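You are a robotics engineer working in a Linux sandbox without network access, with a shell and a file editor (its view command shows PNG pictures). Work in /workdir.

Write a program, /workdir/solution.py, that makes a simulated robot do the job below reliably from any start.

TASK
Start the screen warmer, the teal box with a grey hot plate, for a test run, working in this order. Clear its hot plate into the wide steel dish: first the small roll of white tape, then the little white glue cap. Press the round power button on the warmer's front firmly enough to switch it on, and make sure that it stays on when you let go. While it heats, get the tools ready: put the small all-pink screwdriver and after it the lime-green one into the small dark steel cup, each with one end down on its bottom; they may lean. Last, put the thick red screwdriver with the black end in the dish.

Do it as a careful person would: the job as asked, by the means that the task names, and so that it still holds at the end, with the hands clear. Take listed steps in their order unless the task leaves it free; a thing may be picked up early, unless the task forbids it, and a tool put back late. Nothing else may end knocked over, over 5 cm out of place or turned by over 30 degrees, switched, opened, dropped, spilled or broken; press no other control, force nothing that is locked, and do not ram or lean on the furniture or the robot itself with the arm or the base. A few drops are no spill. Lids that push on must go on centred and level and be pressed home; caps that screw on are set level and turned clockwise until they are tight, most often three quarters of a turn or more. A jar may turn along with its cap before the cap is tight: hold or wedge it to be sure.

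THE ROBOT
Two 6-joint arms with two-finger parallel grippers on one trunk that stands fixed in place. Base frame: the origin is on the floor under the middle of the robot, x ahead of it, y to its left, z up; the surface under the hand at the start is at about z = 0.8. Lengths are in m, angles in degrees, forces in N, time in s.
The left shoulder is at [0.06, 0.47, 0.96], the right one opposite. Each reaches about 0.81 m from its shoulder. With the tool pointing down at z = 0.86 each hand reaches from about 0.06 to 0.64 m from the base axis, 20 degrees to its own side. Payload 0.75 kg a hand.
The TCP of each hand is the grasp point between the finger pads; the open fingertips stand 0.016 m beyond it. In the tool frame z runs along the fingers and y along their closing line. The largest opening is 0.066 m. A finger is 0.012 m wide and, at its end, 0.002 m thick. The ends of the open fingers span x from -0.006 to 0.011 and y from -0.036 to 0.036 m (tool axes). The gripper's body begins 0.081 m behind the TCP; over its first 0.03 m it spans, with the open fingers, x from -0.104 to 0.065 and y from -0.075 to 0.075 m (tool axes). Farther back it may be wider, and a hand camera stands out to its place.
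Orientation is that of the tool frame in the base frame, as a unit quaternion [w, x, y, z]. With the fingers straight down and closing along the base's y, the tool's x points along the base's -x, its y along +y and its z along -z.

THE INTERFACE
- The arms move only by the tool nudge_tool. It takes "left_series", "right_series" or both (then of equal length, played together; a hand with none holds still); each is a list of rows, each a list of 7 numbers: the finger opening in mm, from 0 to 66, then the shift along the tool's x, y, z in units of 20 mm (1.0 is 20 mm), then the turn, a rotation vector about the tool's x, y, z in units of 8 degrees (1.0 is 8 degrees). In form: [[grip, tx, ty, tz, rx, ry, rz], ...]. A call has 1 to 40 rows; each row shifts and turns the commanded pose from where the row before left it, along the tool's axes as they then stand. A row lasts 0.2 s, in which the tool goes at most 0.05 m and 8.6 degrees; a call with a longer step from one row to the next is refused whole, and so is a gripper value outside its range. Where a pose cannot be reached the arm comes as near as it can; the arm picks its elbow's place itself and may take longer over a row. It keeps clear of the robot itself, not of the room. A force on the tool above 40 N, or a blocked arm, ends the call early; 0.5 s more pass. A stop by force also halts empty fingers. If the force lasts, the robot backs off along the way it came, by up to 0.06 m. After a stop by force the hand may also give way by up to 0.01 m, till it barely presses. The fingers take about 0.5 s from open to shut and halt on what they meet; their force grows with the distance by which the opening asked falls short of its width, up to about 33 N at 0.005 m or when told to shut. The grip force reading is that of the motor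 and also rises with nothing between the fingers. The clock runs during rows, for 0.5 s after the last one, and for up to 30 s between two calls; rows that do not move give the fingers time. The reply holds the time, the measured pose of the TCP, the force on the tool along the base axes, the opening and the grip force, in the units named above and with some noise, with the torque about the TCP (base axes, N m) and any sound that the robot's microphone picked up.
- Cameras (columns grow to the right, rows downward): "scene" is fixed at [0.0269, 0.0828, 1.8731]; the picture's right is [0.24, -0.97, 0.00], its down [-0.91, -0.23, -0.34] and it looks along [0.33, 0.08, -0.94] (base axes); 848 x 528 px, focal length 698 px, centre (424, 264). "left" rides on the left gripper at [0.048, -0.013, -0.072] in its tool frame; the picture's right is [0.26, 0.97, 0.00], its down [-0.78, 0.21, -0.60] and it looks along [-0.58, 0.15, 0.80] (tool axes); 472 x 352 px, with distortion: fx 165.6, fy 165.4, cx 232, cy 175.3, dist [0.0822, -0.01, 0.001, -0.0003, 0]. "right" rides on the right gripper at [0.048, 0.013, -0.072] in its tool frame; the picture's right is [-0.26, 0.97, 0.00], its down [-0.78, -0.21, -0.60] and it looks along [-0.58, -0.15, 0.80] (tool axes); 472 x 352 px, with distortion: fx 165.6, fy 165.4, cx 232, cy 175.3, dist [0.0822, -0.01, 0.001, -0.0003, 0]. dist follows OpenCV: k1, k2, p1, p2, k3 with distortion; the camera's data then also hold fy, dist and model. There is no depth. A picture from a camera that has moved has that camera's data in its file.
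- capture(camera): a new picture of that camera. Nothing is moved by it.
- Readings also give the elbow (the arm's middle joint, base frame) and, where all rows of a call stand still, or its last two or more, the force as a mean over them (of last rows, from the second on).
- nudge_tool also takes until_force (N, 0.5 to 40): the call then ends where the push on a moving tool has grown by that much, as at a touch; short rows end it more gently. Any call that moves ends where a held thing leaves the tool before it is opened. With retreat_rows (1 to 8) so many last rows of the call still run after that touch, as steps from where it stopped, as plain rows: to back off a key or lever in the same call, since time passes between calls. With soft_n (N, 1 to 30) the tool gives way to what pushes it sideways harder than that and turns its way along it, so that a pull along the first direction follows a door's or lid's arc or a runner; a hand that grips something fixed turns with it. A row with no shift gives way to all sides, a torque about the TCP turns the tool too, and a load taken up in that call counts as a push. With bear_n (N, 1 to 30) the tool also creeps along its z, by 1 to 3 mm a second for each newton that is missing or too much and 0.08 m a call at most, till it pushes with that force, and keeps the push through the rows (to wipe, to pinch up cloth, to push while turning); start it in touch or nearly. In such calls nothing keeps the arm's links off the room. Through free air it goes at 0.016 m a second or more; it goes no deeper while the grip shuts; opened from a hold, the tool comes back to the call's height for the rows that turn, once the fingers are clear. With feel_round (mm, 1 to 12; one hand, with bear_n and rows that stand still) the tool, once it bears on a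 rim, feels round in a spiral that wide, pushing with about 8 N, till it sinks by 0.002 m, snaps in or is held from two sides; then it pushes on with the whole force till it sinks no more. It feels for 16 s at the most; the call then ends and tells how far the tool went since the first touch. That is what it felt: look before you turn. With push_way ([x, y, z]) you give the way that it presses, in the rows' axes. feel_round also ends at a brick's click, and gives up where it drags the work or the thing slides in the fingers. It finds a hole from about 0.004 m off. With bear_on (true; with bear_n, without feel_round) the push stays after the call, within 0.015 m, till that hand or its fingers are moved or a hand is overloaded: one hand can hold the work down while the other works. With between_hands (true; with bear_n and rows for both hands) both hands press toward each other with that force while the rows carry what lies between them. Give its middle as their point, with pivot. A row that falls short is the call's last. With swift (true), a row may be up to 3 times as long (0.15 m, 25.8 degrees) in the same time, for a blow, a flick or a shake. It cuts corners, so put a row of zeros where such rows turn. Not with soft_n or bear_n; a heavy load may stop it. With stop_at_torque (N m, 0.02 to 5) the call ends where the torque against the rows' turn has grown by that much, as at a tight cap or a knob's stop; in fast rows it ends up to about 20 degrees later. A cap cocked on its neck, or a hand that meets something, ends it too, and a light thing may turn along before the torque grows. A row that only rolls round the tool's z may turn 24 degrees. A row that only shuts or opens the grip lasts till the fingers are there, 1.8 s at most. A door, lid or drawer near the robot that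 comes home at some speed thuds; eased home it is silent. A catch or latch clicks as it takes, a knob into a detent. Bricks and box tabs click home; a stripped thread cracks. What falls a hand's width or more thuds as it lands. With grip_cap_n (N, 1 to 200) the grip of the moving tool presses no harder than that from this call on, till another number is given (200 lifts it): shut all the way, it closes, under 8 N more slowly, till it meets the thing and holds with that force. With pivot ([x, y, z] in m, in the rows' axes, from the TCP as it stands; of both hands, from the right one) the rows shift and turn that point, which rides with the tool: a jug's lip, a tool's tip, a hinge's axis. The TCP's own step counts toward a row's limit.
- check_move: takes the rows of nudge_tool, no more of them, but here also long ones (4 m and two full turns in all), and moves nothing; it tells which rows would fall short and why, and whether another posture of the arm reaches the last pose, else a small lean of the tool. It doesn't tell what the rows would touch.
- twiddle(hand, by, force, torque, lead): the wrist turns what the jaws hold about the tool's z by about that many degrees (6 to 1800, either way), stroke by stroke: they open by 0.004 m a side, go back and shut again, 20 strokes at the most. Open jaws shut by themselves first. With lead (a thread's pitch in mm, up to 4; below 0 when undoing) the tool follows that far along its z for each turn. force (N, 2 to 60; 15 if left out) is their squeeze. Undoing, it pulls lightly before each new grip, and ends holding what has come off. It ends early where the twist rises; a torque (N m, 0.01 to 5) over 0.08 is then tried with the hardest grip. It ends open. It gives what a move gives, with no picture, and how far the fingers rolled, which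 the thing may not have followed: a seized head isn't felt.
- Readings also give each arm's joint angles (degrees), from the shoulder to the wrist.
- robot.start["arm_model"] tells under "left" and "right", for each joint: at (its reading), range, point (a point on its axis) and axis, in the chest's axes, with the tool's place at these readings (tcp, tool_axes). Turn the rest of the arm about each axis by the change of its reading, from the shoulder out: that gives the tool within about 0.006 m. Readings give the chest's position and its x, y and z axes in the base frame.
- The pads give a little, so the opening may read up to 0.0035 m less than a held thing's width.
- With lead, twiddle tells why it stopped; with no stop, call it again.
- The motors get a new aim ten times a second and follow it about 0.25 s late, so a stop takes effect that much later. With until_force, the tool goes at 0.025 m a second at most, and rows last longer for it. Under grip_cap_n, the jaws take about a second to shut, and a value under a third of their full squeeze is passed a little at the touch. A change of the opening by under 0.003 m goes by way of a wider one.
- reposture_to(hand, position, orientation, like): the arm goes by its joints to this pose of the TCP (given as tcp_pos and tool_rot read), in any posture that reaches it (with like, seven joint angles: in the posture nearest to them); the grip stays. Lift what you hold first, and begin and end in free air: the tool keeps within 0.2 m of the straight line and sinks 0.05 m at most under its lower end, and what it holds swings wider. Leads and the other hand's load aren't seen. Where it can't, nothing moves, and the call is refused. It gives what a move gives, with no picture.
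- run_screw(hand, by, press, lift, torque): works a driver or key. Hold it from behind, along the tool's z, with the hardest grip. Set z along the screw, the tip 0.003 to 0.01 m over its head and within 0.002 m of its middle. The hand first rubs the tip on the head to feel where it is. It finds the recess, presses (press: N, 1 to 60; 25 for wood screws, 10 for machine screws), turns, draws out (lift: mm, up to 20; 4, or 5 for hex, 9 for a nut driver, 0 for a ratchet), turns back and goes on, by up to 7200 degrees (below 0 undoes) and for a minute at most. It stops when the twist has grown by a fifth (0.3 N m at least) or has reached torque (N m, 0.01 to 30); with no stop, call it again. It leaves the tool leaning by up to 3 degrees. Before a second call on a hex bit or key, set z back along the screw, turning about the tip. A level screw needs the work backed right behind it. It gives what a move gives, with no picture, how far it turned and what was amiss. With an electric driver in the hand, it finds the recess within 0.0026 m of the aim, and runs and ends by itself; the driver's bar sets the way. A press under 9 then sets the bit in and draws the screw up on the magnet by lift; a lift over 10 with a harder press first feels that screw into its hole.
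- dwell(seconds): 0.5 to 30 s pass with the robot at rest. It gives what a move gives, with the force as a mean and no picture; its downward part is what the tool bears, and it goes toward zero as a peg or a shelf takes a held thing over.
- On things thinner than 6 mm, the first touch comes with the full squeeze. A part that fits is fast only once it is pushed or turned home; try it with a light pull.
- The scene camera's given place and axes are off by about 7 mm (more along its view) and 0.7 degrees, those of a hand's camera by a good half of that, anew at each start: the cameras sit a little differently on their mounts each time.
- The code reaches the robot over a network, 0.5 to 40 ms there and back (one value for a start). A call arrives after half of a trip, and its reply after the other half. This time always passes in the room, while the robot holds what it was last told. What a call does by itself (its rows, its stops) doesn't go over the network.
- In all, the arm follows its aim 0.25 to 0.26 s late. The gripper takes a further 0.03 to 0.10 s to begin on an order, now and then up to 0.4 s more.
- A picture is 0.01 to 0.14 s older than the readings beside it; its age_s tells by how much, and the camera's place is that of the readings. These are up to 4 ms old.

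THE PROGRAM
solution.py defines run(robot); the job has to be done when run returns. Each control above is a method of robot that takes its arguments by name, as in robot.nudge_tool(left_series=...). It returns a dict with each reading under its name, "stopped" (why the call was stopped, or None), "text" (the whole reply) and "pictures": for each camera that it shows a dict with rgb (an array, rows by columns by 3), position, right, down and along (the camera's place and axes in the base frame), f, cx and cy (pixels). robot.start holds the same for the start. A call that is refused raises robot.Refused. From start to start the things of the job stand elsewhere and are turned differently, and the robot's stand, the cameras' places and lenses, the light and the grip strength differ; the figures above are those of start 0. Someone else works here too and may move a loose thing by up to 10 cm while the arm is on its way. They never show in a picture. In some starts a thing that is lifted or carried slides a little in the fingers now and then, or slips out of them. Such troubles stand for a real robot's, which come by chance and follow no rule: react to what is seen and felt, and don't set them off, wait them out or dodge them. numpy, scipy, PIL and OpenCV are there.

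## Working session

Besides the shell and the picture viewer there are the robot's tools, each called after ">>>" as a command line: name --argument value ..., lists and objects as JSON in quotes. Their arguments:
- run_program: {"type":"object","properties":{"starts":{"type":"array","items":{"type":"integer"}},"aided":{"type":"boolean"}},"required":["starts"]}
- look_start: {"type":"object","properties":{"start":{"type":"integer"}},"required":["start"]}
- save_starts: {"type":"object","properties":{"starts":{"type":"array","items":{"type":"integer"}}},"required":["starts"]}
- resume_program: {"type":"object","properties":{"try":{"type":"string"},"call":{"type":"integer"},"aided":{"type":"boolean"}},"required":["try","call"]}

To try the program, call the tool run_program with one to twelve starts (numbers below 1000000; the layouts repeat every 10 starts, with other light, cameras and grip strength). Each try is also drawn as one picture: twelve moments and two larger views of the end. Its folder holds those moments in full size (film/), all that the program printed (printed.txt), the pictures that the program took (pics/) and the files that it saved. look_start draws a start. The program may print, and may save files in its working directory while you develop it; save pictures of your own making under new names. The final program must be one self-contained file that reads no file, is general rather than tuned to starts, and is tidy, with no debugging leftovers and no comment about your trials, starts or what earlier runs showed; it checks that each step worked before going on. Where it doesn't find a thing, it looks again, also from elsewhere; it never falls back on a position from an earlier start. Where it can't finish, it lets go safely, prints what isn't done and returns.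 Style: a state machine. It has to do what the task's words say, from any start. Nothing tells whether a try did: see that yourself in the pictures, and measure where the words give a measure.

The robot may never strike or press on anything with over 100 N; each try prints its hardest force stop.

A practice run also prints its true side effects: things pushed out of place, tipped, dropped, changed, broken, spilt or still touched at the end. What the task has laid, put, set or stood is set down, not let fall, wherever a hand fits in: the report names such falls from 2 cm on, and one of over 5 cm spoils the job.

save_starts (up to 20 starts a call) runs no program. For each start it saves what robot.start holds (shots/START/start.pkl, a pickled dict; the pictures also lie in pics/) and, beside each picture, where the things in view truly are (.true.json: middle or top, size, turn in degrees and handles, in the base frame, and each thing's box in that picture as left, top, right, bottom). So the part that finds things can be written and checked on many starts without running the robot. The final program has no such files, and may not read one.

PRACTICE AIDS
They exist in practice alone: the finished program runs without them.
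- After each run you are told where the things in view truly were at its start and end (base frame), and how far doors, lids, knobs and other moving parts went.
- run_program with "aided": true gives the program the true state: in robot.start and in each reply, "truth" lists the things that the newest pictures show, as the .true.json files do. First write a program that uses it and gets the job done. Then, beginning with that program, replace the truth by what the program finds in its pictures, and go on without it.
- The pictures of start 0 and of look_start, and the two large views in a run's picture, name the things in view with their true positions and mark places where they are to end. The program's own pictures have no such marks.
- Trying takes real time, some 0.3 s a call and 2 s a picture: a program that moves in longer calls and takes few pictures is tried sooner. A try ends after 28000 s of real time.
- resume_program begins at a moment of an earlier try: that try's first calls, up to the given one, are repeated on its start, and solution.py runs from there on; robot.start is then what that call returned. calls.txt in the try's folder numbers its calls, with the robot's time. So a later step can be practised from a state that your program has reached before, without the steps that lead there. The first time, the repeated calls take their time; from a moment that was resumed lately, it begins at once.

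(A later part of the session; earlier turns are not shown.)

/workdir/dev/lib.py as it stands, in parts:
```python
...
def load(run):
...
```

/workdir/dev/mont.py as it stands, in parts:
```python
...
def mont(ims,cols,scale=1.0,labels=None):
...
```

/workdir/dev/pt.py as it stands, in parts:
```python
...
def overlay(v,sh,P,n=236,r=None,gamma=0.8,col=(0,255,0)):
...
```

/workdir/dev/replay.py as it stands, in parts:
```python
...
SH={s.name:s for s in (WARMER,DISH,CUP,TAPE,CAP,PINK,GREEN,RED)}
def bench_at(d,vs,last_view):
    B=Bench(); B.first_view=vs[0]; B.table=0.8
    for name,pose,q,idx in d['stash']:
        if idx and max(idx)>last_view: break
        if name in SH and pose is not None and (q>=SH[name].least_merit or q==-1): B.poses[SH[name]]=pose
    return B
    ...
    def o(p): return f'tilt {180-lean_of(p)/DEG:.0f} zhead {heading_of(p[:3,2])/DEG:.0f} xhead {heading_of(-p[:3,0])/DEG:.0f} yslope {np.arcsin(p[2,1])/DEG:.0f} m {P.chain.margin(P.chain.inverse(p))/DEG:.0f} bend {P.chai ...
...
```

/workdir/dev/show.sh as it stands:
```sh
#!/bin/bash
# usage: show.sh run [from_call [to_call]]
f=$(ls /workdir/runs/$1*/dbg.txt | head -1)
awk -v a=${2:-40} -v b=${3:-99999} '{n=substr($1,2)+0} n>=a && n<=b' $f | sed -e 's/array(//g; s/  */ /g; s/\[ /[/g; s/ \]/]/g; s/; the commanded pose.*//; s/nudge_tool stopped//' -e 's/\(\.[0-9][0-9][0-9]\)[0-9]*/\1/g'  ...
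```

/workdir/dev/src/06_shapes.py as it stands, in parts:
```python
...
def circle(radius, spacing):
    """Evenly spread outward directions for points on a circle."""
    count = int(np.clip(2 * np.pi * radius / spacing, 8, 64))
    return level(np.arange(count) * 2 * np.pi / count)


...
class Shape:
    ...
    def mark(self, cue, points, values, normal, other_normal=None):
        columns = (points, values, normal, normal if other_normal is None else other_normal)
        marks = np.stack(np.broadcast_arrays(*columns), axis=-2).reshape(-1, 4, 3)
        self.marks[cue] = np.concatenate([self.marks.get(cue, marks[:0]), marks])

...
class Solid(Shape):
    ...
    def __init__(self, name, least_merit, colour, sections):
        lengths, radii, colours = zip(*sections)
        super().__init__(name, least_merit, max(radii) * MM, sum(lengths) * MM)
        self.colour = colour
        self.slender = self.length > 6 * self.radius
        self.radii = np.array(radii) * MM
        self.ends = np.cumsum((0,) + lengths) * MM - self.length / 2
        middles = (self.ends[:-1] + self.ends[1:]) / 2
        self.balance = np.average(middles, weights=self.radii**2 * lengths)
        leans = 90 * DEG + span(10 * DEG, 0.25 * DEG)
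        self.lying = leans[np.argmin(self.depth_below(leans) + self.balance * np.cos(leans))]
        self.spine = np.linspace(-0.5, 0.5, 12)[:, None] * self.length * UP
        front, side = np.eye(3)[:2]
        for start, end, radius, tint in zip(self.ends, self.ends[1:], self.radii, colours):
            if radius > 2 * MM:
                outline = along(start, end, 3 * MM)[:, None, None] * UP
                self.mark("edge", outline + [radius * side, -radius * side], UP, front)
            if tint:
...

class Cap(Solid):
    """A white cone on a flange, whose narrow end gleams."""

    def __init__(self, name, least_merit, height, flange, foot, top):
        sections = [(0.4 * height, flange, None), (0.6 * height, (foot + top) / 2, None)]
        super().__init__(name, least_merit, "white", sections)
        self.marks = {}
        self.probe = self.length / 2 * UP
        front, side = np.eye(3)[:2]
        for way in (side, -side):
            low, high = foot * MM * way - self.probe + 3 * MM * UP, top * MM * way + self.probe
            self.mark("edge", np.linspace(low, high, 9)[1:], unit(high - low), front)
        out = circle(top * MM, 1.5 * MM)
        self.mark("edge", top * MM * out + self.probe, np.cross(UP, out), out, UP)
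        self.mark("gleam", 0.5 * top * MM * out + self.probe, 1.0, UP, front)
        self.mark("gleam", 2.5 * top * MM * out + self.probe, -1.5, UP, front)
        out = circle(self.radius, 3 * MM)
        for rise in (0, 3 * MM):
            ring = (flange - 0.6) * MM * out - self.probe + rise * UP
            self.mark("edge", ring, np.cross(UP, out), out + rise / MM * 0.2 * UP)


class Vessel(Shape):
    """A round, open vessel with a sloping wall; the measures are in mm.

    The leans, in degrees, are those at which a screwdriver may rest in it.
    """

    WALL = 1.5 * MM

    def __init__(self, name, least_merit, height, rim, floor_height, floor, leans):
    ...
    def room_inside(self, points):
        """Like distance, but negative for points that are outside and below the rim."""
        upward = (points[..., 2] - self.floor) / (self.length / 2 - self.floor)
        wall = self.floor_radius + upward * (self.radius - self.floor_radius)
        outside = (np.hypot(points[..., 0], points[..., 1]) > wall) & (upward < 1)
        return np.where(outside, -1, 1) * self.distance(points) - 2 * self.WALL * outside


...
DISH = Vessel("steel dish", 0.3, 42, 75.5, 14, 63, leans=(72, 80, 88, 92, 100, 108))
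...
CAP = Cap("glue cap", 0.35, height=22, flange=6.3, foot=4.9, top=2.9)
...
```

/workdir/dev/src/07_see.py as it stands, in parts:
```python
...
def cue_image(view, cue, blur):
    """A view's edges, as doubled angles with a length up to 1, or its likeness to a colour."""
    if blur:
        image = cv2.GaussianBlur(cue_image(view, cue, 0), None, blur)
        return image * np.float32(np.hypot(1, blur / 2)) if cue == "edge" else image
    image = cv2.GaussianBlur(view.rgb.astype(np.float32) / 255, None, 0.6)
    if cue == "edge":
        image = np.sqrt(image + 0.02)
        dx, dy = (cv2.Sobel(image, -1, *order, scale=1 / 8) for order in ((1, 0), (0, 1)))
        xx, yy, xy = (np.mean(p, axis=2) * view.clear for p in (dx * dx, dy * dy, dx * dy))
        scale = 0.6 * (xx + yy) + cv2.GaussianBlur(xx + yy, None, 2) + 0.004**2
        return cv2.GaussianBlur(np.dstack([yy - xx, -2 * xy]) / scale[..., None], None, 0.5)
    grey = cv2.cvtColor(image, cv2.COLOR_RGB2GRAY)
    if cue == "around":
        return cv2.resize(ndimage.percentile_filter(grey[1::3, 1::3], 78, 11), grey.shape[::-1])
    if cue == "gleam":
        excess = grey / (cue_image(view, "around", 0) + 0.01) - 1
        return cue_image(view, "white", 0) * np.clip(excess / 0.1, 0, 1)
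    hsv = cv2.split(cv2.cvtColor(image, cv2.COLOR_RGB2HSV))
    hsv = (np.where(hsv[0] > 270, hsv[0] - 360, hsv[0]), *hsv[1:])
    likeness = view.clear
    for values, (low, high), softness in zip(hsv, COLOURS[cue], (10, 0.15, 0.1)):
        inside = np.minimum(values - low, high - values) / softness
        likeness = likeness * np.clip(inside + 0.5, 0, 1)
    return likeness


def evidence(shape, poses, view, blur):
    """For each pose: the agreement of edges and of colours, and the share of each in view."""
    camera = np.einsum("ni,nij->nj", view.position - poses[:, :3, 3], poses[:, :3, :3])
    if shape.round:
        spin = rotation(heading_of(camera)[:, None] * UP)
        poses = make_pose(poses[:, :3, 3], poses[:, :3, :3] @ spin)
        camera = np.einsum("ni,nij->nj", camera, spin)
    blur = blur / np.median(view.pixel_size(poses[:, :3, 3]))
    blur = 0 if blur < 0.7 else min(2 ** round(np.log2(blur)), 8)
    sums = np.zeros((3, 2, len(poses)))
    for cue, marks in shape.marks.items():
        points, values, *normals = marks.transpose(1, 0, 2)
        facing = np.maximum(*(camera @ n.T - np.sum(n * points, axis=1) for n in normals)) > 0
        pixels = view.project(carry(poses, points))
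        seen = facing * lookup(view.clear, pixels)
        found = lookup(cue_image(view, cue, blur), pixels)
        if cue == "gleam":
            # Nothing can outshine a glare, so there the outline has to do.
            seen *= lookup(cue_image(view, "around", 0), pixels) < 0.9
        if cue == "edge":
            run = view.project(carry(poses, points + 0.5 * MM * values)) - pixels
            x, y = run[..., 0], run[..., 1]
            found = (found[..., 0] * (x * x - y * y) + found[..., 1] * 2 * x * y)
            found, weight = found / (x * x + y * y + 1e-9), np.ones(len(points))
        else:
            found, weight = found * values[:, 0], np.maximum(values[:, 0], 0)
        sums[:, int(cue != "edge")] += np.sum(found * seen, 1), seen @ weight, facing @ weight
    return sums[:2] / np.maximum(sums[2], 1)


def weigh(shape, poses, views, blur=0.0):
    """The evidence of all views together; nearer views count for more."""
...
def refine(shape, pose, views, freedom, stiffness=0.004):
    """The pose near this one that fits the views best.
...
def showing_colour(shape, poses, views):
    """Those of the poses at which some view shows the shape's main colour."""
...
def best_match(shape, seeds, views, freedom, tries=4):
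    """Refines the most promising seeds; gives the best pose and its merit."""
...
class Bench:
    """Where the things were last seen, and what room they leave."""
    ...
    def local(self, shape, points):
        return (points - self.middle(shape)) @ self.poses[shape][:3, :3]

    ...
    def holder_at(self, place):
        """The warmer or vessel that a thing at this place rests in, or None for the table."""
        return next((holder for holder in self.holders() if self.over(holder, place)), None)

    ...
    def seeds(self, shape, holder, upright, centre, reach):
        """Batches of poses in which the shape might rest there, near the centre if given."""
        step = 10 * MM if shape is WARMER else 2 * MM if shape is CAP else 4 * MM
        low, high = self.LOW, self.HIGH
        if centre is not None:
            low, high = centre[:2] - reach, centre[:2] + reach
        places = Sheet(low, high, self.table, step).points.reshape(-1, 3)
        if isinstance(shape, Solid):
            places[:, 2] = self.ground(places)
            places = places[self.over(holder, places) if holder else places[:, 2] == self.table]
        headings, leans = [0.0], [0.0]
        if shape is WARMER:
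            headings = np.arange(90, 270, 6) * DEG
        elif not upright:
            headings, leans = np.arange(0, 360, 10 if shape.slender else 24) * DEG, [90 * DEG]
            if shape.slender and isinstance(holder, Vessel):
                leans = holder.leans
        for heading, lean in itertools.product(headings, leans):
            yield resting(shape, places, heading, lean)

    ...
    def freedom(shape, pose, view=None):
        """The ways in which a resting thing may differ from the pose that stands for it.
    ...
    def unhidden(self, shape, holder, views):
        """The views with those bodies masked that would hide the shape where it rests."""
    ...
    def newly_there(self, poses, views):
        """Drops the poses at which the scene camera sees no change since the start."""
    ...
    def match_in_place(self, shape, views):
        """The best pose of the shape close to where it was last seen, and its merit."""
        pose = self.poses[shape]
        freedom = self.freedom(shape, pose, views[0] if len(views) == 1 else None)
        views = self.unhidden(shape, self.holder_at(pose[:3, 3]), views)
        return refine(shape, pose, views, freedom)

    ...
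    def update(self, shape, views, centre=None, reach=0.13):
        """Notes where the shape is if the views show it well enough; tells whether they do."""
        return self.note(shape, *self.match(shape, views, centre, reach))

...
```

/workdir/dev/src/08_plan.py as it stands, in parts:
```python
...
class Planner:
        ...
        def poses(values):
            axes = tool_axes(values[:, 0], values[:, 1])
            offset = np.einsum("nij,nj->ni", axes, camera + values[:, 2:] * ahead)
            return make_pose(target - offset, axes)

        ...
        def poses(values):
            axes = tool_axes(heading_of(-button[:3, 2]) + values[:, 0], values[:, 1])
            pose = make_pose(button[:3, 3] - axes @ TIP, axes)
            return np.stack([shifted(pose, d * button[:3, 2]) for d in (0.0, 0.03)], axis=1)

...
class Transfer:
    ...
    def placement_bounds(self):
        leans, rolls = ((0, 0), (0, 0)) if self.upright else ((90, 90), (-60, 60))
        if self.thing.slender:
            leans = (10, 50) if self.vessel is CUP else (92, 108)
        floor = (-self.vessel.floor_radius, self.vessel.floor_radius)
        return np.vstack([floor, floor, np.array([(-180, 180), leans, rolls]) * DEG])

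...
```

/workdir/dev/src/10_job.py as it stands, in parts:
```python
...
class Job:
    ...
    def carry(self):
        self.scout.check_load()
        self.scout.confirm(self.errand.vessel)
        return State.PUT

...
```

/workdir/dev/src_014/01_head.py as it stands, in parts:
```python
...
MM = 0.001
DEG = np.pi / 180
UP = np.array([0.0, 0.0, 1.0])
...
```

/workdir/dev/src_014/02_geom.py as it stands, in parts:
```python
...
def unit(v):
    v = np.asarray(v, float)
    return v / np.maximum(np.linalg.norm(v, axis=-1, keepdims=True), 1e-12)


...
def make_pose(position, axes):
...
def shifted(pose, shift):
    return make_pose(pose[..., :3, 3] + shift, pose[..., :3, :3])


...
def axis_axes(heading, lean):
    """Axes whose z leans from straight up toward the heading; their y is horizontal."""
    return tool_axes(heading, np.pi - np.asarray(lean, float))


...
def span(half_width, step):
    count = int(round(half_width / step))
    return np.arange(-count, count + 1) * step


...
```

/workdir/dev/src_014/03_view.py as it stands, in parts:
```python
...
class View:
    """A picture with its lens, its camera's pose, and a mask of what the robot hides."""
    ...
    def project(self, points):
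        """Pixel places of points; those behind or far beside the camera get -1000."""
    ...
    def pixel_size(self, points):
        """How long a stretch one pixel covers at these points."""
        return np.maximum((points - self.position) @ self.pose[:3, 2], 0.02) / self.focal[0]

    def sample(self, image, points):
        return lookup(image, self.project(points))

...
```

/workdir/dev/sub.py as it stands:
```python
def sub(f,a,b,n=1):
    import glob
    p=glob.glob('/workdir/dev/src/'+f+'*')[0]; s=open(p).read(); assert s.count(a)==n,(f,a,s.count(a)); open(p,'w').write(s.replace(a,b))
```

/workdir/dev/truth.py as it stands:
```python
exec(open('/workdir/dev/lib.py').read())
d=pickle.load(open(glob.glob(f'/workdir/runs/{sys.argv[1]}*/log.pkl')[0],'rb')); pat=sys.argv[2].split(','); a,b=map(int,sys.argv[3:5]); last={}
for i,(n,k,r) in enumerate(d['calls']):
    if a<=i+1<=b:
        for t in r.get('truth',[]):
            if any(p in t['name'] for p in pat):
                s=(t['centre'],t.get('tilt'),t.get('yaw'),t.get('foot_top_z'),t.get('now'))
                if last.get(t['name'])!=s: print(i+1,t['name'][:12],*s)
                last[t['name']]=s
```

```bash
cd /workdir && dev/show.sh 016_start104 85 215 'gone|moved|viewp|step' | head -70
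```

```text
[85 215s] match steel dish on None 0.56 ([0.595, -0.019, 0.821]), [0., 0., 1.])) [32, 33, 34]
[85 215s] in place steel dish 0.57 [0.449 -0.467 -0.264]
[85 215s] match tape roll on steel dish 0.63 ([0.593 , 0.001, 0.820]), [0., 0., 1.])) [32, 33]
[85 215s] CHECK tape roll True True
[85 215s] ===== NEXT tape roll
[86 215s] ===== FIND glue cap
[91 228s] match glue cap on screen warmer 0.54 ([0.358, 0.579, 0.895]), [0., 0., 1.])) [36, 37, 38]
[91 228s] in place glue cap 0.54 [0.131 -0.037 -0.755]
[91 228s] ===== PICK glue cap
[91 228s] plans [2.26 2.13]
[91 228s] grasp [0.628 37.764 -178.716] place [-13.848 46.824 -57.818 0. 0.]
[96 244s] follow glue cap 0.32 [2.237 0.396 -0.811] 39
[96 244s] SETBACK the glue cap is no longer where it was
[96 244s] ===== RECOVER glue cap
[101 251s] ===== NEXT glue cap
[102 251s] ===== FIND glue cap
[109 263s] match glue cap on screen warmer 0.56 ([0.358, 0.579, 0.895]), [0., 0., 1.])) [41, 42, 43]
[109 263s] ===== PICK glue cap
[109 263s] plans [2.26 2.13]
[109 263s] grasp [-0.349 51.000 -106.599] place [31.109 26.265 -32.718 0. 0.]
[114 284s] follow glue cap 0.64 [1.262 0.311 -1.353] 44
[116 286s] follow glue cap 0.34 [-0.187 -1.107 3.756] 45
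[116 286s] SETBACK the glue cap is no longer where it was
[116 286s] ===== RECOVER glue cap
[121 293s] ===== NEXT glue cap
[122 293s] ===== FIND glue cap
[129 305s] match glue cap on screen warmer 0.52 ([0.358, 0.579, 0.895]), [0., 0., 1.])) [47, 48, 49]
[129 305s] ===== PICK glue cap
[129 305s] plans [2.26 2.13]
[129 305s] grasp [0.628 37.764 -178.716] place [-13.848 46.824 -57.818 0. 0.]
[134 322s] follow glue cap 0.26 [1.635 0.137 -0.636] 50
[134 322s] SETBACK the glue cap is no longer where it was
[134 322s] ===== RECOVER glue cap
[139 329s] ===== NEXT glue cap
[140 329s] ===== FIND glue cap
[147 340s] match glue cap on screen warmer 0.53 ([0.358, 0.579 , 0.896]), [0., 0., 1.])) [52, 53, 54]
[147 340s] ===== PICK glue cap
[147 340s] plans [2.26 2.13]
[147 340s] grasp [-0.349 51.000 -106.599] place [31.109 26.265 -32.718 0. 0.]
[152 361s] follow glue cap 0.64 [1.483 0.181 -1.059] 55
[154 363s] follow glue cap 0.35 [-0.309 -0.861 3.129] 56
[156 367s] touch [-0.735 -0.659 -1.305] [11.8 11. -3.2]
[158 370s] gripped 0.0 0.012 0.3
[158 370s] SETBACK the fingers missed the glue cap
[158 370s] ===== RECOVER glue cap
[163 377s] ===== NEXT glue cap
[164 377s] ===== FIND glue cap
[171 389s] match glue cap on screen warmer 0.18 ([0.329 , 0.629, 0.895]), [0., 0., 1.])) [58, 59, 60]
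[171 389s] match glue cap on None 0.33 ([0.279, 0.578, 0.808]), [0.04, 1. , -0.09])) [58, 59, 60]
[171 389s] match glue cap on steel dish 0.0 None [58, 59, 60]
[171 389s] match glue cap on steel cup 0.0 None [58, 59, 60]
[176 404s] match glue cap on None 0.22 ([0.218, 0.508, 0.812]), [0., 0., 1.])) [59, 61, 62, 63]
[176 404s] match glue cap on screen warmer 0.11 ([0.329, 0.627, 0.898]), [0., 0., 1.])) [59, 61, 62, 63]
[176 404s] match glue cap on steel dish 0.0 None [59, 61, 62, 63]
[176 404s] match glue cap on steel cup 0.0 None [59, 61, 62, 63]
[184 419s] match glue cap on screen warmer 0.11 ([0.36 , 0.565, 0.898]), [0., 0., 1.])) [64, 65, 66, 67]
[189 431s] match glue cap on screen warmer 0.14 ([0.408, 0.653, 0.894]), [0., 0., 1.])) [68, 69, 70]
[189 431s] match glue cap on None 0.32 ([0.436, 0.492, 0.811]), [0., 0., 1.])) [68, 69, 70]
[189 431s] match glue cap on steel dish 0.0 None [68, 69, 70]
[189 431s] match glue cap on steel cup 0.0 None [68, 69, 70]
[194 446s] match glue cap on None 0.42 ([0.409, 0.419, 0.805]), [0.78, -0.61, -0.09])) [69, 71, 72, 73]
[194 446s] ===== PICK glue cap
[194 446s] plans [3.27 3.13]
[194 446s] grasp [-4.622 120.240 -0.013] place [-5.120 48.517 -5.367 90. -20.289]
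[199 467s] follow glue cap 0.54 [-0.757 0.443 -0.081] 74
[201 469s] follow glue cap 0.61 [0.148 0.122 -0.026] 75
[203 473s] touch [-0.590 0.067 -0.998] [-8.1 0.7 5.7]
[205 476s] gripped 0.011 0.012 13.1
[206 478s] ===== CARRY glue cap
[209 483s] follow steel dish 0.65 [0.243 0.165 0.032] 76
```

```bash
cd /workdir && python3 dev/truth.py 016_start104 "glue cap" 88 210 | cut -c1-100| head -20; cat > /tmp/v.py <<'P'
exec(open('/workdir/dev/replay.py').read())
ims=[]
for run,want in (('016_start104',(39,44,45,55,56)),('016_start101',range(40,70))):
  d,vs,rig=load(run); k=0
  for name,pose,q,idx in d['stash']:
    if name=='glue cap' and len(idx)==1 and idx[0] in want and k<5:
        v=vs[idx[0]]; ims.append(overlay(v,CAP,pose,n=280,r=0.03,gamma=1.2)); print(idx,round(q,2),evidence(CAP,pose[None],v,0).ravel().round(2)); k+=1
wr('a',mont(ims,5))
P
python3 /tmp/v.py
```

```text
88 glue cap [0.355, 0.58, 0.895] 0 -90.0 [0.884, 0.906] None
158 glue cap [0.407, 0.42, 0.805] 102 25.0 [0.795, 0.816] None
159 glue cap [0.407, 0.42, 0.805] 102 23.0 [0.795, 0.816] None
205 glue cap [0.408, 0.422, 0.806] 103 23.0 [0.796, 0.817] None
206 glue cap [0.405, 0.422, 0.84] 103 23.0 [0.829, 0.85] None
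207 glue cap [0.515, 0.033, 0.897] 88 17.0 [0.888, 0.906] None
210 glue cap [0.576, 0.043, 0.929] 104 102.0 [0.917, 0.94] None
[39] 0.32 [0.39 0.   1.   0.  ]
[44] 0.64 [0.43 1.   1.   1.  ]
[45] 0.34 [0.19 0.58 1.   1.  ]
[55] 0.64 [0.44 1.   1.   1.  ]
[56] 0.35 [0.2  0.68 1.   1.  ]
[49] 0.23 [0.3 0.  1.  0. ]
[54] 0.63 [0.44 0.97 1.   1.  ]
[55] 0.32 [0.43 0.28 1.   1.  ]
[60] 0.49 [0.34 0.76 1.   1.  ]
[61] 0.32 [0.26 0.2  1.   0.25]
```

View /workdir/view/a.png

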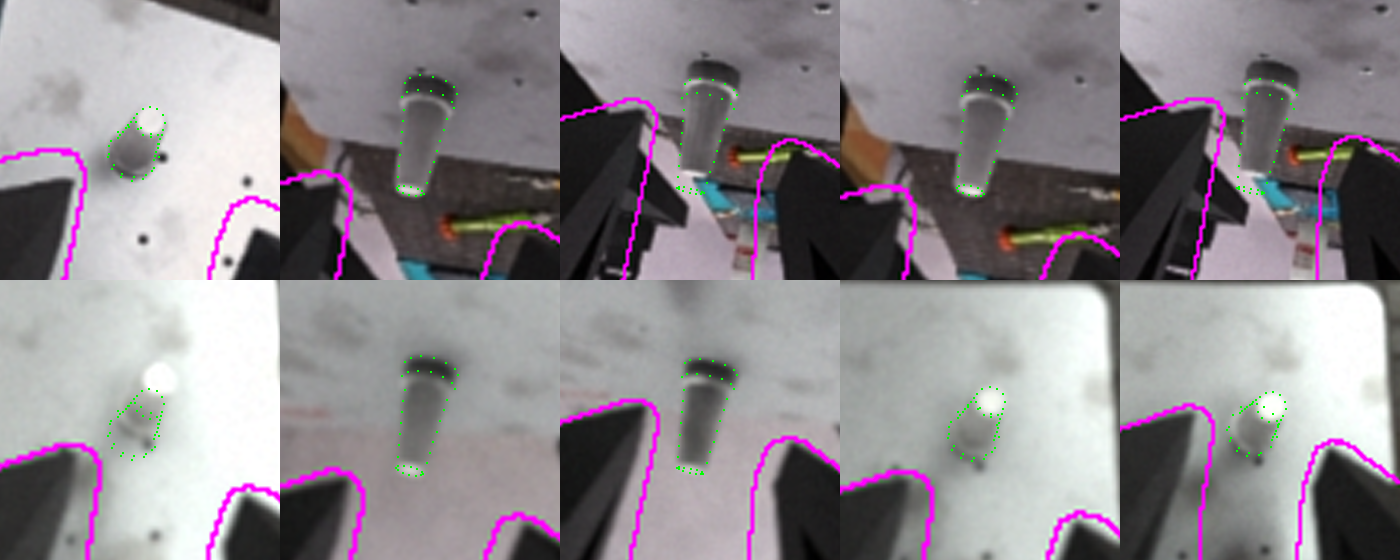

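```bash
cd /workdir && for r in 014_start28 009_start0 016_start101; do echo $r; python3 dev/truth.py $r "glue cap" 60 175 | cut -c1-80| head -5;  grep -E "follow glue|gripped|grasp|touch" runs/$r/dbg.txt | awk '{n=substr($1,2)+0} n>70 && n<175' | grep -v 0.033 | head -12 | cut -c1-110; done
```

```text
014_start28
60 glue cap [0.355, 0.58, 0.895] 0 -90.0 [0.884, 0.906] None
99 glue cap [0.283, 0.64, 0.811] 0 93.0 [0.8, 0.822] None
128 glue cap [0.282, 0.639, 0.811] 0 94.0 [0.8, 0.822] None
129 glue cap [0.282, 0.641, 0.844] 0 94.0 [0.833, 0.855] None
130 glue cap [0.514, 0.032, 0.902] 74 -151.0 [0.89, 0.915] None
[89 213s] grasp [  3.96    53.0612 138.4064] place [ 25.769   24.0364 -28.6424   0.       0.    ]
[93 229s] follow glue cap 0.66 [-0.0322 -0.8502 -1.1222] 39
[95 231s] follow glue cap 0.68 [-0.3465 -0.4474  0.1173] 40
[99 238s] gripped 0.0 0.0126 1.2
[117 273s] grasp [  3.952   37.9869 -43.1808] place [-24.2237  37.136  -56.5891   0.       0.    ]
[122 290s] follow glue cap 0.68 [-0.3154 -0.2799 -0.1231] 48
[124 293s] follow glue cap 0.55 [-1.3571  0.2318 -1.8891] 49
[128 300s] gripped 0.0122 0.0126 11.8
009_start0
60 glue cap [0.355, 0.58, 0.895] 0 -90.0 [0.884, 0.906] None
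87 glue cap [0.393, 0.672, 0.895] 0 -90.0 [0.884, 0.906] None
117 glue cap [0.392, 0.67, 0.897] 1 -72.0 [0.886, 0.908] None
118 glue cap [0.39, 0.67, 0.931] 1 -72.0 [0.92, 0.942] None
120 glue cap [0.512, 0.034, 0.906] 76 -162.0 [0.895, 0.917] None
[107 269s] grasp [  3.9204  40.2788 176.0095] place [-15.6786  31.0481 -56.8873   0.       0.    ]
[111 288s] follow glue cap 0.68 [ 0.4117 -1.8044  0.    ] [49]
[113 290s] follow glue cap 0.62 [-0.5687 -0.2039  0.    ] [50]
[117 297s] gripped 0.0115 0.0126 12.9
016_start101
60 glue cap [0.355, 0.58, 0.895] 0 -90.0 [0.884, 0.906] None
[83 208s] grasp [   2.5157   42.6868 -108.2967] place [ -6.5141  18.4605 -44.6372   0.       0.    ]
[92 235s]   touch [-1.1341  1.0561 -1.9631] [-4.7  5.1  4.5]
[110 266s]   touch [-0.2262 -0.1718 -2.9033] [ 3.1 -4.   5.1]
[128 306s] grasp [  -1.761    38.5792 -106.1891] place [-12.8281  45.82   -58.7417   0.       0.    ]
[133 323s] follow glue cap 0.23 [ 2.0256  3.2063 -1.4418] 49
[146 343s] grasp [  1.2585  51.9163 146.1753] place [ 27.7048  29.6502 -26.3788   0.       0.    ]
[151 361s] follow glue cap 0.63 [ 0.1914 -0.2641 -0.8404] 54
[153 364s] follow glue cap 0.32 [-0.1564 -0.1462  0.2923] 55
[166 386s] grasp [  -1.761    38.5792 -106.1891] place [-12.8281  45.82   -58.7417   0.       0.    ]
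[171 403s] follow glue cap 0.49 [ 0.362  -0.7568  0.1694] 60
[173 405s] follow glue cap 0.32 [-0.2079 -0.2652  0.1047] 61
```

```bash
cd /workdir && cat > /tmp/v.py <<'P'
exec(open('/workdir/dev/replay.py').read())
ims=[]
for run,n in (('016_start101',8),('016_start102',10),('016_start104',10)):
  d,vs,rig=load(run); got=[]
  for v in vs:
    if v.camera=='scene': continue
    T=[t for c in d['calls'][:v.call][-1:] for t in c[2].get('truth',[]) if t['name']=='glue cap']
    if T and T[0]['tilt']>60 and T[0]['centre'][2]<0.825:
        p=np.array(T[0]['centre']); 
        if np.linalg.norm(v.position-p)<0.26 and v.sample(v.clear,p[None])[0]>.5: got.append((v,p))
  for v,p in [got[i] for i in np.linspace(0,len(got)-1,n).astype(int)]:
        u=v.project(p); k=0.035/v.pixel_size(p); N=200; M=np.array([[2*k/N,0,u[0]-k],[0,2*k/N,u[1]-k]])
        im=cv2.warpAffine(v.rgb,M,(N,N),flags=cv2.INTER_CUBIC|cv2.WARP_INVERSE_MAP); cv2.putText(im,f'{run[-3:]} {v.index}',(2,12),0,.45,(255,255,0)); ims.append(im)
wr('a',mont(ims,7))
P
python3 /tmp/v.py; grep -E "match glue cap on steel dish" runs/016_start102/dbg.txt | grep -v None | cut -c1-140 | sed 's/array//g; s/  */ /g' | head -12
```

```text
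[171 398s] match glue cap on steel dish 0.21 (([ 0.5636, -0.0519, 0.822 ]), ([0., 0., 1.])) [60, 61]
[177 424s] match glue cap on steel dish 0.19 (([0.635 , 0.0228, 0.8225]), ([0., 0., 1.])) [60, 61, 63, 64]
[183 446s] match glue cap on steel dish 0.2 (([0.6094, 0.0229, 0.8237]), ([0., 0., 1.])) [63, 64, 65, 66]
[194 466s] match glue cap on steel dish 0.22 (([0.5706, 0.0156, 0.8217]), ([-0.53, -0.84, 0.07])) [68, 69, 70]
[199 479s] match glue cap on steel dish 0.31 (([0.6099, 0.0224, 0.8231]), ([ 0.15, 0.99, -0.07])) [69, 71, 72, 73]
[220 539s] match glue cap on steel dish 0.31 (([ 0.5549, -0.0581, 0.8245]), ([0., 0., 1.])) [84]
[225 554s] match glue cap on steel dish 0.28 (([0.5609, 0.0238, 0.817 ]), ([-0.56, -0.83, 0.03])) [85, 86, 87]
[264 646s] match glue cap on steel dish 0.24 (([0.6119, 0.0226, 0.8193]), ([ 0.2 , -0.97, -0.1 ])) [103, 104, 105, 106]
[269 684s] match glue cap on steel dish 0.23 (([ 0.5375, -0.0387, 0.8253]), ([0., 0., 1.])) [107, 108, 109]
[286 727s] match glue cap on steel dish 0.26 (([0.5747, 0.0371, 0.8158]), ([-0.95, -0.3 , 0. ])) [114, 115, 116]
[292 748s] match glue cap on steel dish 0.42 (([0.6098, 0.0244, 0.8213]), ([ 0.25, -0.97, -0.06])) [115, 117, 118, 119]
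[298 768s] match glue cap on steel dish 0.25 (([0.6277, 0.0306, 0.8208]), ([0., 0., 1.])) [120, 121]
```

View /workdir/view/a.png

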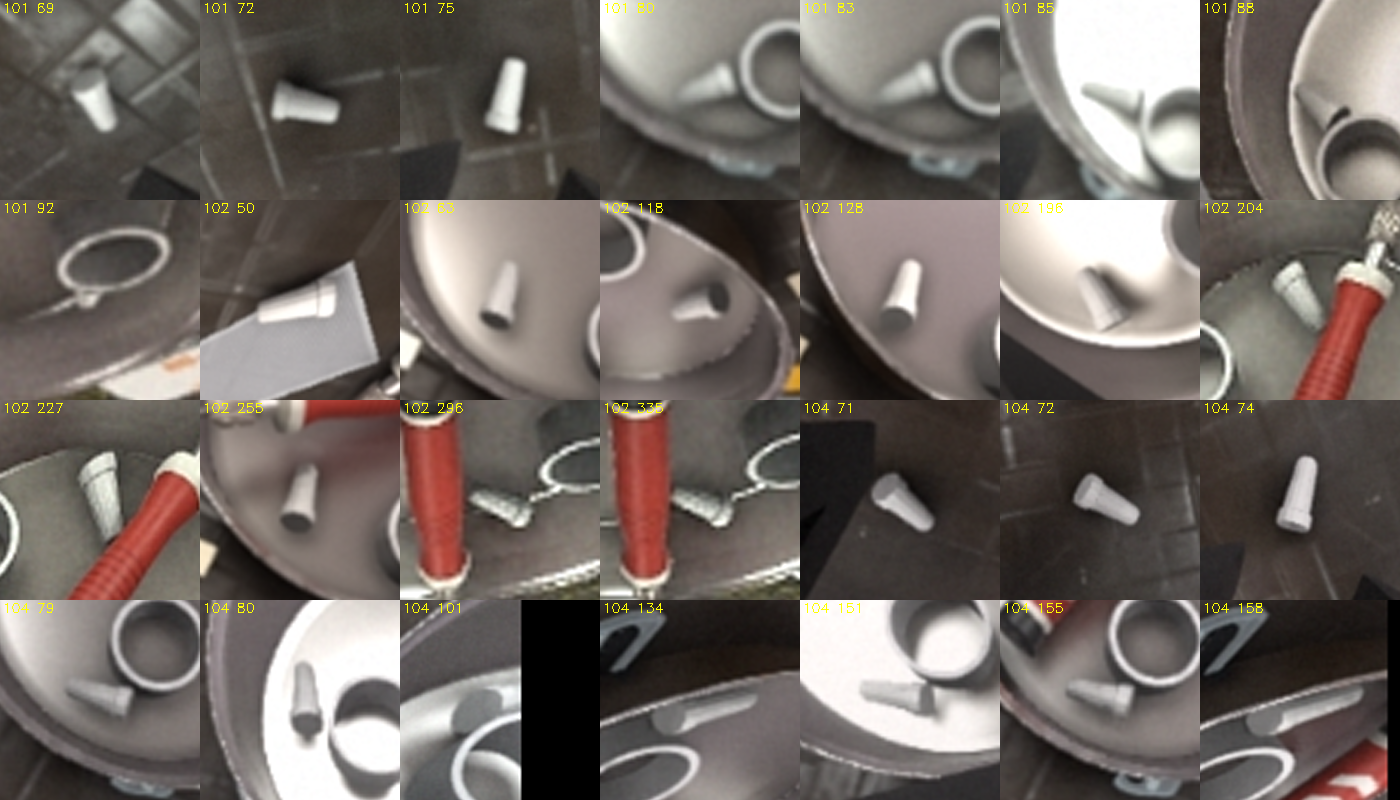

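```bash
cd /workdir && cat dev/t4.py; python3 - <<'P'
exec(open('dev/sub.py').read())
s=open('dev/src/06_shapes.py').read()
a=s.index('class Cap(Solid):'); b=s.index('class Vessel')
s=s[:a]+'''class Cap(Solid):
    """A white cone on a flange. The fingers take the flange, as the cone would shoot out."""

    def __init__(self, name, least_merit, height, flange, foot, top):
        sections = [(0.2 * height, flange, None)]
        sections += [(0.4 * height, radius, None) for radius in ((3 * foot + top) / 4, top)]
        super().__init__(name, least_merit, "white", sections)
        self.balance = -0.25 * self.length
        self.marks = {}
        self.probe = self.length / 2 * UP
        front, side = np.eye(3)[:2]
        for way in (side, -side):
            low, high = foot * MM * way - self.probe + 3 * MM * UP, top * MM * way + self.probe
            outline = np.linspace(low, high, 9)[1:]
            self.mark("edge", outline, unit(high - low), front)
            self.mark("gleam", outline[::2] + 3.5 * MM * way, -0.75, front)
        self.mark("gleam", np.linspace(-0.3, 0.4, 4)[:, None] * self.length * UP + top * MM * front, 1.0, front)
        out = circle(top * MM, 1.5 * MM)
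        self.mark("edge", top * MM * out + self.probe, np.cross(UP, out), out, UP)
        self.mark("gleam", 0.5 * top * MM * out + self.probe, 1.0, UP - 0.2 * front)
        self.mark("gleam", 2.5 * top * MM * out + self.probe, -1.5, UP - 0.2 * front)
        out = circle(self.radius, 3 * MM)
        ring = (flange - 0.6) * MM * out - self.probe
        self.mark("edge", ring, np.cross(UP, out), out, -UP)
        self.mark("edge", ring + 3 * MM * UP, np.cross(UP, out), out + 0.6 * UP)


'''+s[b:]
open('dev/src/06_shapes.py','w').write(s)
sub('06','span(10 * DEG, 0.25 * DEG)','span(15 * DEG, 0.25 * DEG)')
sub('07','''        pixels = view.project(carry(poses, points))
        seen''','''        if cue == "gleam":
            facing &= poses[:, 2, :3] @ normals[0].T > 0.5
        pixels = view.project(carry(poses, points))
        seen''')
sub('07','''            headings, leans = np.arange(0, 360, 10 if shape.slender else 24) * DEG, [90 * DEG]
''','''            headings = np.arange(0, 360, 10 if shape.slender else 24) * DEG
            leans = [90 * DEG if shape.slender else shape.lying]
''')
sub('08','''((0, 0), (0, 0)) if self.upright else ((90, 90), (-60, 60))''','''((0, 0), (0, 0)) if self.upright else ((90, 100), (-60, 60))''')
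P
```

```text
exec(open('/workdir/dev/lib.py').read()); exec(open('/workdir/dev/pt.py').read())
by={s.name:s for s in (WARMER,DISH,CUP,TAPE,CAP,PINK,GREEN,RED)}
want=[globals()[n] for n in sys.argv[1].split(',')]
for run in sys.argv[2:]:
    d,vs,rig=load(run); b=Bench(); b.first_view=vs[0]; out={s:[] for s in want}
    for name,pose,q,idx in d['stash']:
        if name not in by or pose is None: continue
        sh=by[name]; views=[vs[i] for i in idx]
        held=len(idx)==1 and views[0].camera!='scene' and views[0].readings[views[0].camera+'_grip_force']>3
        if sh in want and q>0 and not held and len(idx)<6 and (q>=sh.least_merit or len(idx)==1):
            h=b.holder_at(pose[:3,3]) if isinstance(sh,Solid) else None
            c=b.unhidden(sh,h,views); P,m=refine(sh,pose,c,b.freedom(sh,pose))
            fs=[]
            for up in ((True,False) if sh in (TAPE,CAP) else (not sh.slender,)):
                s=np.concatenate([showing_colour(sh,x,c) for x in b.seeds(sh,h,up,pose[:3,3],0.13)])
                s=s[np.linalg.norm(s[:,:2,3]-pose[:2,3],axis=1)>max(sh.radius,sh.length/2)*1.7]
                F,f=best_match(sh,s,c,b.freedom); fs.append(f-0.1*(sh in (TAPE,CAP) and not up) if F is not None and np.linalg.norm((F-pose)[:3,3])>0.012 else 0)
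            out[sh].append(f"{(h.name[-4:] if h else 'tabl')}{len(idx)} {q*100:.0f}>{m*100:.0f}/{max(fs)*100:.0f}")
        if (q>=sh.least_merit and not held) or q==-1: b.poses[sh]=pose
    for s in want: print(run,s.name[:4],' | '.join(out[s]))
```

```bash
cd /workdir && cat > dev/t7.py <<'P'
exec(open('/workdir/dev/replay.py').read())
import os
def cases():
    if os.path.exists('/tmp/t7.pkl'): return pickle.load(open('/tmp/t7.pkl','rb'))
    out=[]
    for f in sorted(glob.glob('/workdir/runs/01[456]_*/log.pkl')):
        run=f.split('/')[3]; d,vs,rig=load(run+'/'); seen=set(); tr={}; last={}
        for i,c in enumerate(d['calls']):
            for t in c[2].get('truth',[]):
                if t['name'] in('glue cap','tape roll'): last=dict(last); last[t['name']]=(np.array(t['centre']),t['tilt'])
            tr[i+1]=last
        for n,p,q,idx in d['stash']:
            if n!='glue cap' or p is None or q<0 or len(idx)>5 or tuple(idx) in seen or vs[idx[0]].camera=='scene' and len(idx)==1: continue
            seen.add(tuple(idx)); B=bench_at(d,vs,max(idx)); T=tr[vs[max(idx)].call].get('glue cap')
            if T is None or (len(idx)>1 and len([o for o in out if o[0]==run])>14): continue
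            out.append((run,idx,{s.name:P for s,P in B.poses.items()},p,T,[vs[i].__dict__ for i in [0]+idx]))
    pickle.dump(out,open('/tmp/t7.pkl','wb')); return out
def mk(dd):
    v=View.__new__(View); v.__dict__.update(dd); return v
def one(case):
    run,idx,poses,p,(c,tilt),V=case; V=[mk(x) for x in V]; B=Bench(); B.first_view=V[0]; V=V[1:]; B.poses={SH[n]:P for n,P in poses.items()}
    if len(V)==1:
        B.poses[CAP]=p; P,q=B.match_in_place(CAP,V); fs=[]
        for dy in (-0.025,0.025): B.poses[CAP]=shifted(p,V[0].pose[:3,0]*(1,1,0)*dy); fs.append(B.match_in_place(CAP,V)[1])
        return ('follow',tilt>60,q,max(fs),run,idx)
    h=B.holder_at(c); clear=B.unhidden(CAP,h,V); r={}
    for up in (True,False):
        s=np.concatenate([showing_colour(CAP,x,clear) for x in B.seeds(CAP,h,up,c,0.1)])
        if h is None: s=B.newly_there(s,V)
        if h is DISH: s=s[h.room_inside(B.local(h,carry(s,CAP.spine))).min(axis=1)>0]
        far=np.linalg.norm(s[:,:3,3]-c,axis=1)>0.022
        if up==(tilt<60):
            P,q=best_match(CAP,s,clear,B.freedom); r['true']=q if P is not None and np.linalg.norm(P[:3,3]-c)<0.012 else -q
        P,q=best_match(CAP,s[far],clear,B.freedom); r[up]=q if P is not None and np.linalg.norm(P[:3,3]-c)>0.02 else 0
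    return (h.name[-4:] if h else 'table',tilt>60,r['true'],r[True],r[False],run,idx)
if __name__=='__main__':
    import multiprocessing as mp
    C=cases(); R=mp.Pool(2).map(one,C); pickle.dump(R,open('/tmp/t7r.pkl','wb'))
    for key in sorted({r[:2] for r in R}):
        X=np.array([r[2:-2] for r in R if r[:2]==key]); f=lambda a:' '.join('%d'%round(100*x) for x in a)
        print(key,len(X),'true low:',f(np.sort(X[:,0])[:14]),'med',f([np.median(X[:,0])]),'| false high:',*[f(np.sort(X[:,k])[::-1][:4])+' ;' for k in range(1,X.shape[1])])
P
export OMP_NUM_THREADS=1 OPENBLAS_NUM_THREADS=1; time python3 dev/t7.py
```

```text
('dish', False) 27 true low: 38 38 42 42 43 43 45 46 49 49 51 51 51 53 med 53 | false high: 36 31 30 29 ; 39 38 32 30 ;
('dish', True) 5 true low: -22 0 35 36 36 med 35 | false high: 21 19 15 11 ; 33 31 30 22 ;
('follow', False) 53 true low: 24 27 29 30 32 32 36 38 38 40 40 43 43 44 med 64 | false high: 20 19 17 16 ;
('follow', True) 7 true low: 10 64 64 65 67 69 70 med 65 | false high: 11 11 10 10 ;
('rmer', False) 55 true low: -17 -16 20 21 21 22 25 26 29 32 37 40 42 44 med 52 | false high: 22 21 21 20 ; 43 41 38 35 ;
('table', False) 2 true low: 52 62 med 57 | false high: 11 0 ; 16 0 ;
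('table', True) 8 true low: 42 54 57 59 61 64 64 68 med 60 | false high: 36 32 27 23 ; 44 43 38 28 ;
real	2m10.512s
user	3m58.645s
sys	0m3.648s
```

```bash
cd /workdir && python3 - <<'P'
import pickle
for r in pickle.load(open('/tmp/t7r.pkl','rb')):
    if r[2]<0.39 or max(r[3:-2])>0.34: print(r[0],r[1],*['%.2f'%x for x in r[2:-2]],r[-2],r[-1])
P
```

```text
rmer False 0.37 0.21 0.41 014_start21 [17, 18, 19, 20]
rmer False 0.42 0.19 0.43 014_start28 [17, 18, 19, 20]
dish False 0.38 0.20 0.23 014_start28 [53, 54]
dish False 0.38 0.36 0.22 014_start28 [99, 100]
rmer False 0.22 0.15 0.26 014_start30 [17, 18, 19, 20]
rmer False 0.21 0.14 0.25 014_start30 [22, 23, 24, 25]
follow False 0.38 0.09 015_start26 [52]
rmer False 0.25 0.17 0.25 015_start30 [17, 18, 19, 20]
rmer False 0.21 0.17 0.27 015_start30 [22, 23, 24, 25]
rmer False -0.16 0.16 0.35 015_start73 [17, 18, 19, 20]
rmer False -0.17 0.17 0.35 015_start73 [22, 23, 24, 25]
rmer False 0.52 0.14 0.38 015_start73 [26, 27, 28]
follow False 0.24 0.05 016_start101 [49]
follow False 0.36 0.12 016_start101 [55]
follow False 0.32 0.11 016_start101 [61]
follow False 0.38 0.11 016_start101 [67]
follow True 0.10 0.10 016_start101 [104]
rmer False 0.20 0.16 0.25 016_start102 [17, 18, 19, 20]
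rmer False 0.26 0.17 0.25 016_start102 [22, 23, 24, 25]
table True 0.64 0.36 0.38 016_start102 [49, 50, 52, 53, 54]
dish True 0.35 0.21 0.31 016_start102 [60, 61]
dish True 0.36 0.19 0.30 016_start102 [60, 61, 63, 64]
dish True -0.22 0.15 0.22 016_start102 [68, 69, 70]
dish True 0.36 0.11 0.33 016_start102 [68, 69, 71, 72, 73]
dish True -0.00 0.00 0.00 016_start102 [74, 75, 76, 77]
dish False 0.54 0.25 0.38 016_start103 [111, 112]
follow False 0.32 0.13 016_start104 [39]
follow False 0.29 0.20 016_start104 [45]
follow False 0.27 0.12 016_start104 [50]
follow False 0.30 0.17 016_start104 [56]
table True 0.54 0.22 0.43 016_start104 [64, 65, 66, 67]
table True 0.61 0.32 0.44 016_start104 [68, 69, 70]
rmer False 0.29 0.16 0.25 016_start105 [17, 18, 19, 20]
rmer False 0.32 0.16 0.26 016_start105 [22, 23, 24, 25]
dish False 0.42 0.29 0.39 016_start105 [115, 116]
```

```bash
cd /workdir && cat > /tmp/v.py <<'P'
__name__='x'; exec(open('/workdir/dev/t7.py').read())
ims=[]
for run,idx,poses,p,(c,tilt),V in cases():
    if (run,idx) in (('015_start73',[17,18,19,20]),('014_start30',[17,18,19,20]),('016_start102',[17,18,19,20]),('016_start102',[60,61,63,64])):
        V=[mk(x) for x in V][1:]
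        if tilt<60: P=make_pose(c,np.eye(3))
        else: P=make_pose(c,axis_axes(-80*DEG,100*DEG))
        P,q=refine(CAP,P,V,Bench.freedom(CAP,P)); o=[]
        for v in V:
            ims.append(overlay(v,CAP,P,n=250,r=0.03,gamma=1.1)); p1,q1=refine(CAP,P,[v],Bench.freedom(CAP,P,v)); o.append((round(q1,2),round(np.linalg.norm((p1-P)[:3,3])*1e3,1)))
        print(run,round(q,2),o)
wr('a',mont(ims,4))
P
python3 /tmp/v.py | sed 's/np.float64//g'
```

```text
014_start30 0.22 [((0.19), (4.7)), ((0.32), (0.2)), ((0.1), (8.1)), ((0.0), (0.0))]
015_start73 0.09 [((0.11), (1.2)), ((0.07), (1.7)), ((0.0), (0.0)), ((0.0), (0.0))]
016_start102 0.2 [((0.25), (0.3)), ((0.2), (0.6)), ((0.12), (8.6)), ((0.0), (0.0))]
016_start102 0.35 [((0.42), (0.7)), ((0.27), (0.6)), ((0.39), (0.3)), ((0.3), (0.1))]
```

View /workdir/view/a.png

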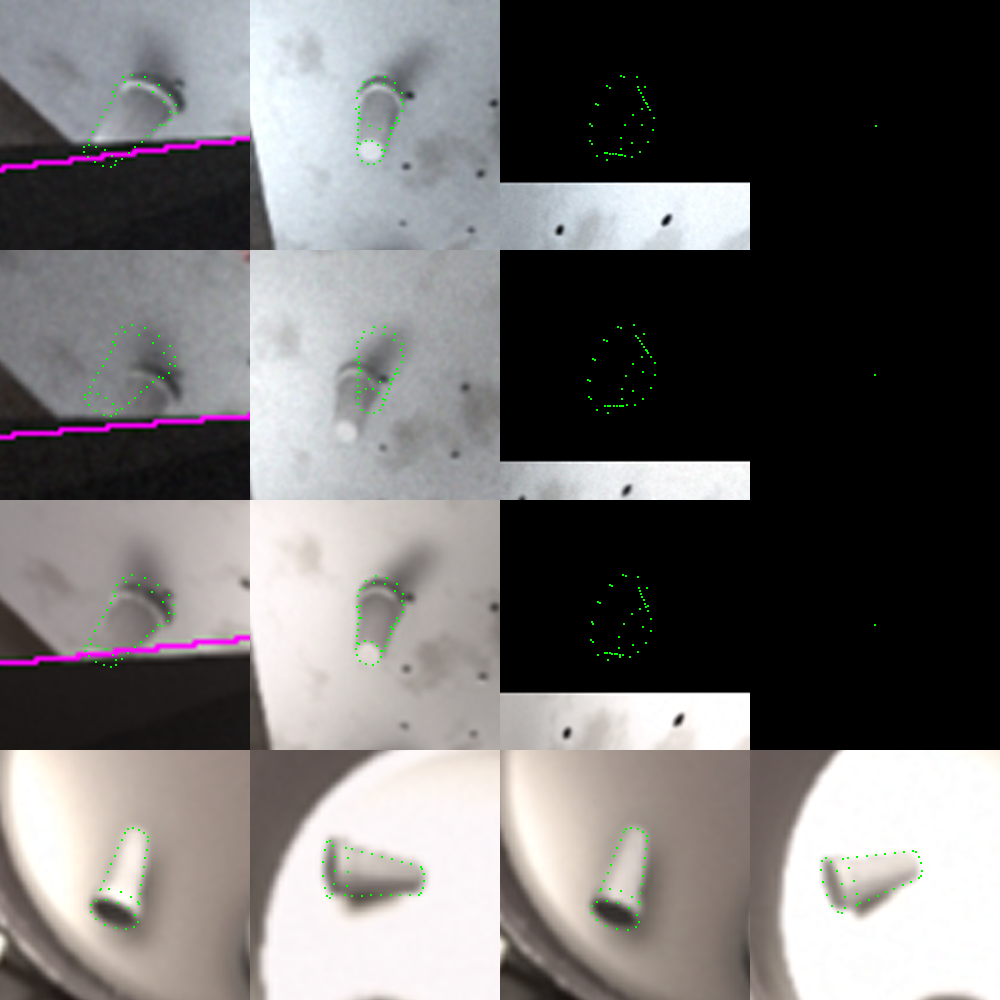

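```bash
cd /workdir && cat > /tmp/v.py <<'P'
__name__='x'; exec(open('/workdir/dev/t7.py').read())
ims=[]
W=[('014_start21',[17,18,19,20]),('015_start73',[26,27,28]),('016_start102',[60,61]),('016_start102',[68,69,71,72,73]),('016_start103',[111,112]),('016_start105',[115,116]),('016_start104',[64,65,66,67]),('016_start104',[68,69,70]),('016_start102',[49,50,52,53,54])]
for run,idx,poses,p,(c,tilt),V in cases():
    if (run,idx) in W:
        V=[mk(x) for x in V]; B=Bench(); B.first_view=V[0]; V=V[1:]; B.poses={SH[n]:P for n,P in poses.items()}
        h=B.holder_at(c); clear=B.unhidden(CAP,h,V)
        s=np.concatenate([showing_colour(CAP,x,clear) for x in B.seeds(CAP,h,False,c,0.1)])
        if h is None: s=B.newly_there(s,V)
        if h is DISH: s=s[h.room_inside(B.local(h,carry(s,CAP.spine))).min(axis=1)>0]
        s=s[np.linalg.norm(s[:,:3,3]-c,axis=1)>0.022]
        P,q=best_match(CAP,s,clear,B.freedom); a,sn=weigh(CAP,P[None],clear); print(run,idx,round(q,2),P[:3,3],(a/sn).ravel().round(2),sn.ravel().round(2))
        E=[evidence(CAP,P[None],v,0)[1].sum() for v in clear]
        for k in np.argsort(E)[::-1][:2]: ims.append(overlay(clear[k],CAP,P,n=220,r=0.035,gamma=1.1))
wr('a',mont(ims,6))
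P
python3 /tmp/v.py | sed 's/np.float64//g'
```

```text
014_start21 [17, 18, 19, 20] 0.41 [0.3609 0.5232 0.893 ] [0.32 0.96] [1.18 1.17]
015_start73 [26, 27, 28] 0.38 [0.3307 0.6248 0.8904] [0.32 0.64] [1.13 1.49]
016_start102 [49, 50, 52, 53, 54] 0.38 [0.4285 0.1332 0.8052] [0.27 0.84] [1.02 1.02]
016_start102 [60, 61] 0.31 [0.5779 0.0135 0.8177] [0.19 0.75] [1.65 0.85]
016_start102 [68, 69, 71, 72, 73] 0.33 [ 0.5512 -0.0565  0.8184] [0.26 0.95] [1.1  0.57]
016_start103 [111, 112] 0.38 [0.6292 0.0228 0.8148] [0.23 0.73] [1.71 1.5 ]
016_start104 [64, 65, 66, 67] 0.43 [0.4149 0.4879 0.8053] [0.37 1.  ] [0.73 0.73]
016_start104 [68, 69, 70] 0.44 [0.4143 0.4813 0.806 ] [0.4  0.87] [0.83 0.83]
016_start105 [115, 116] 0.39 [0.6256 0.027  0.8152] [0.23 0.72] [1.71 1.71]
```

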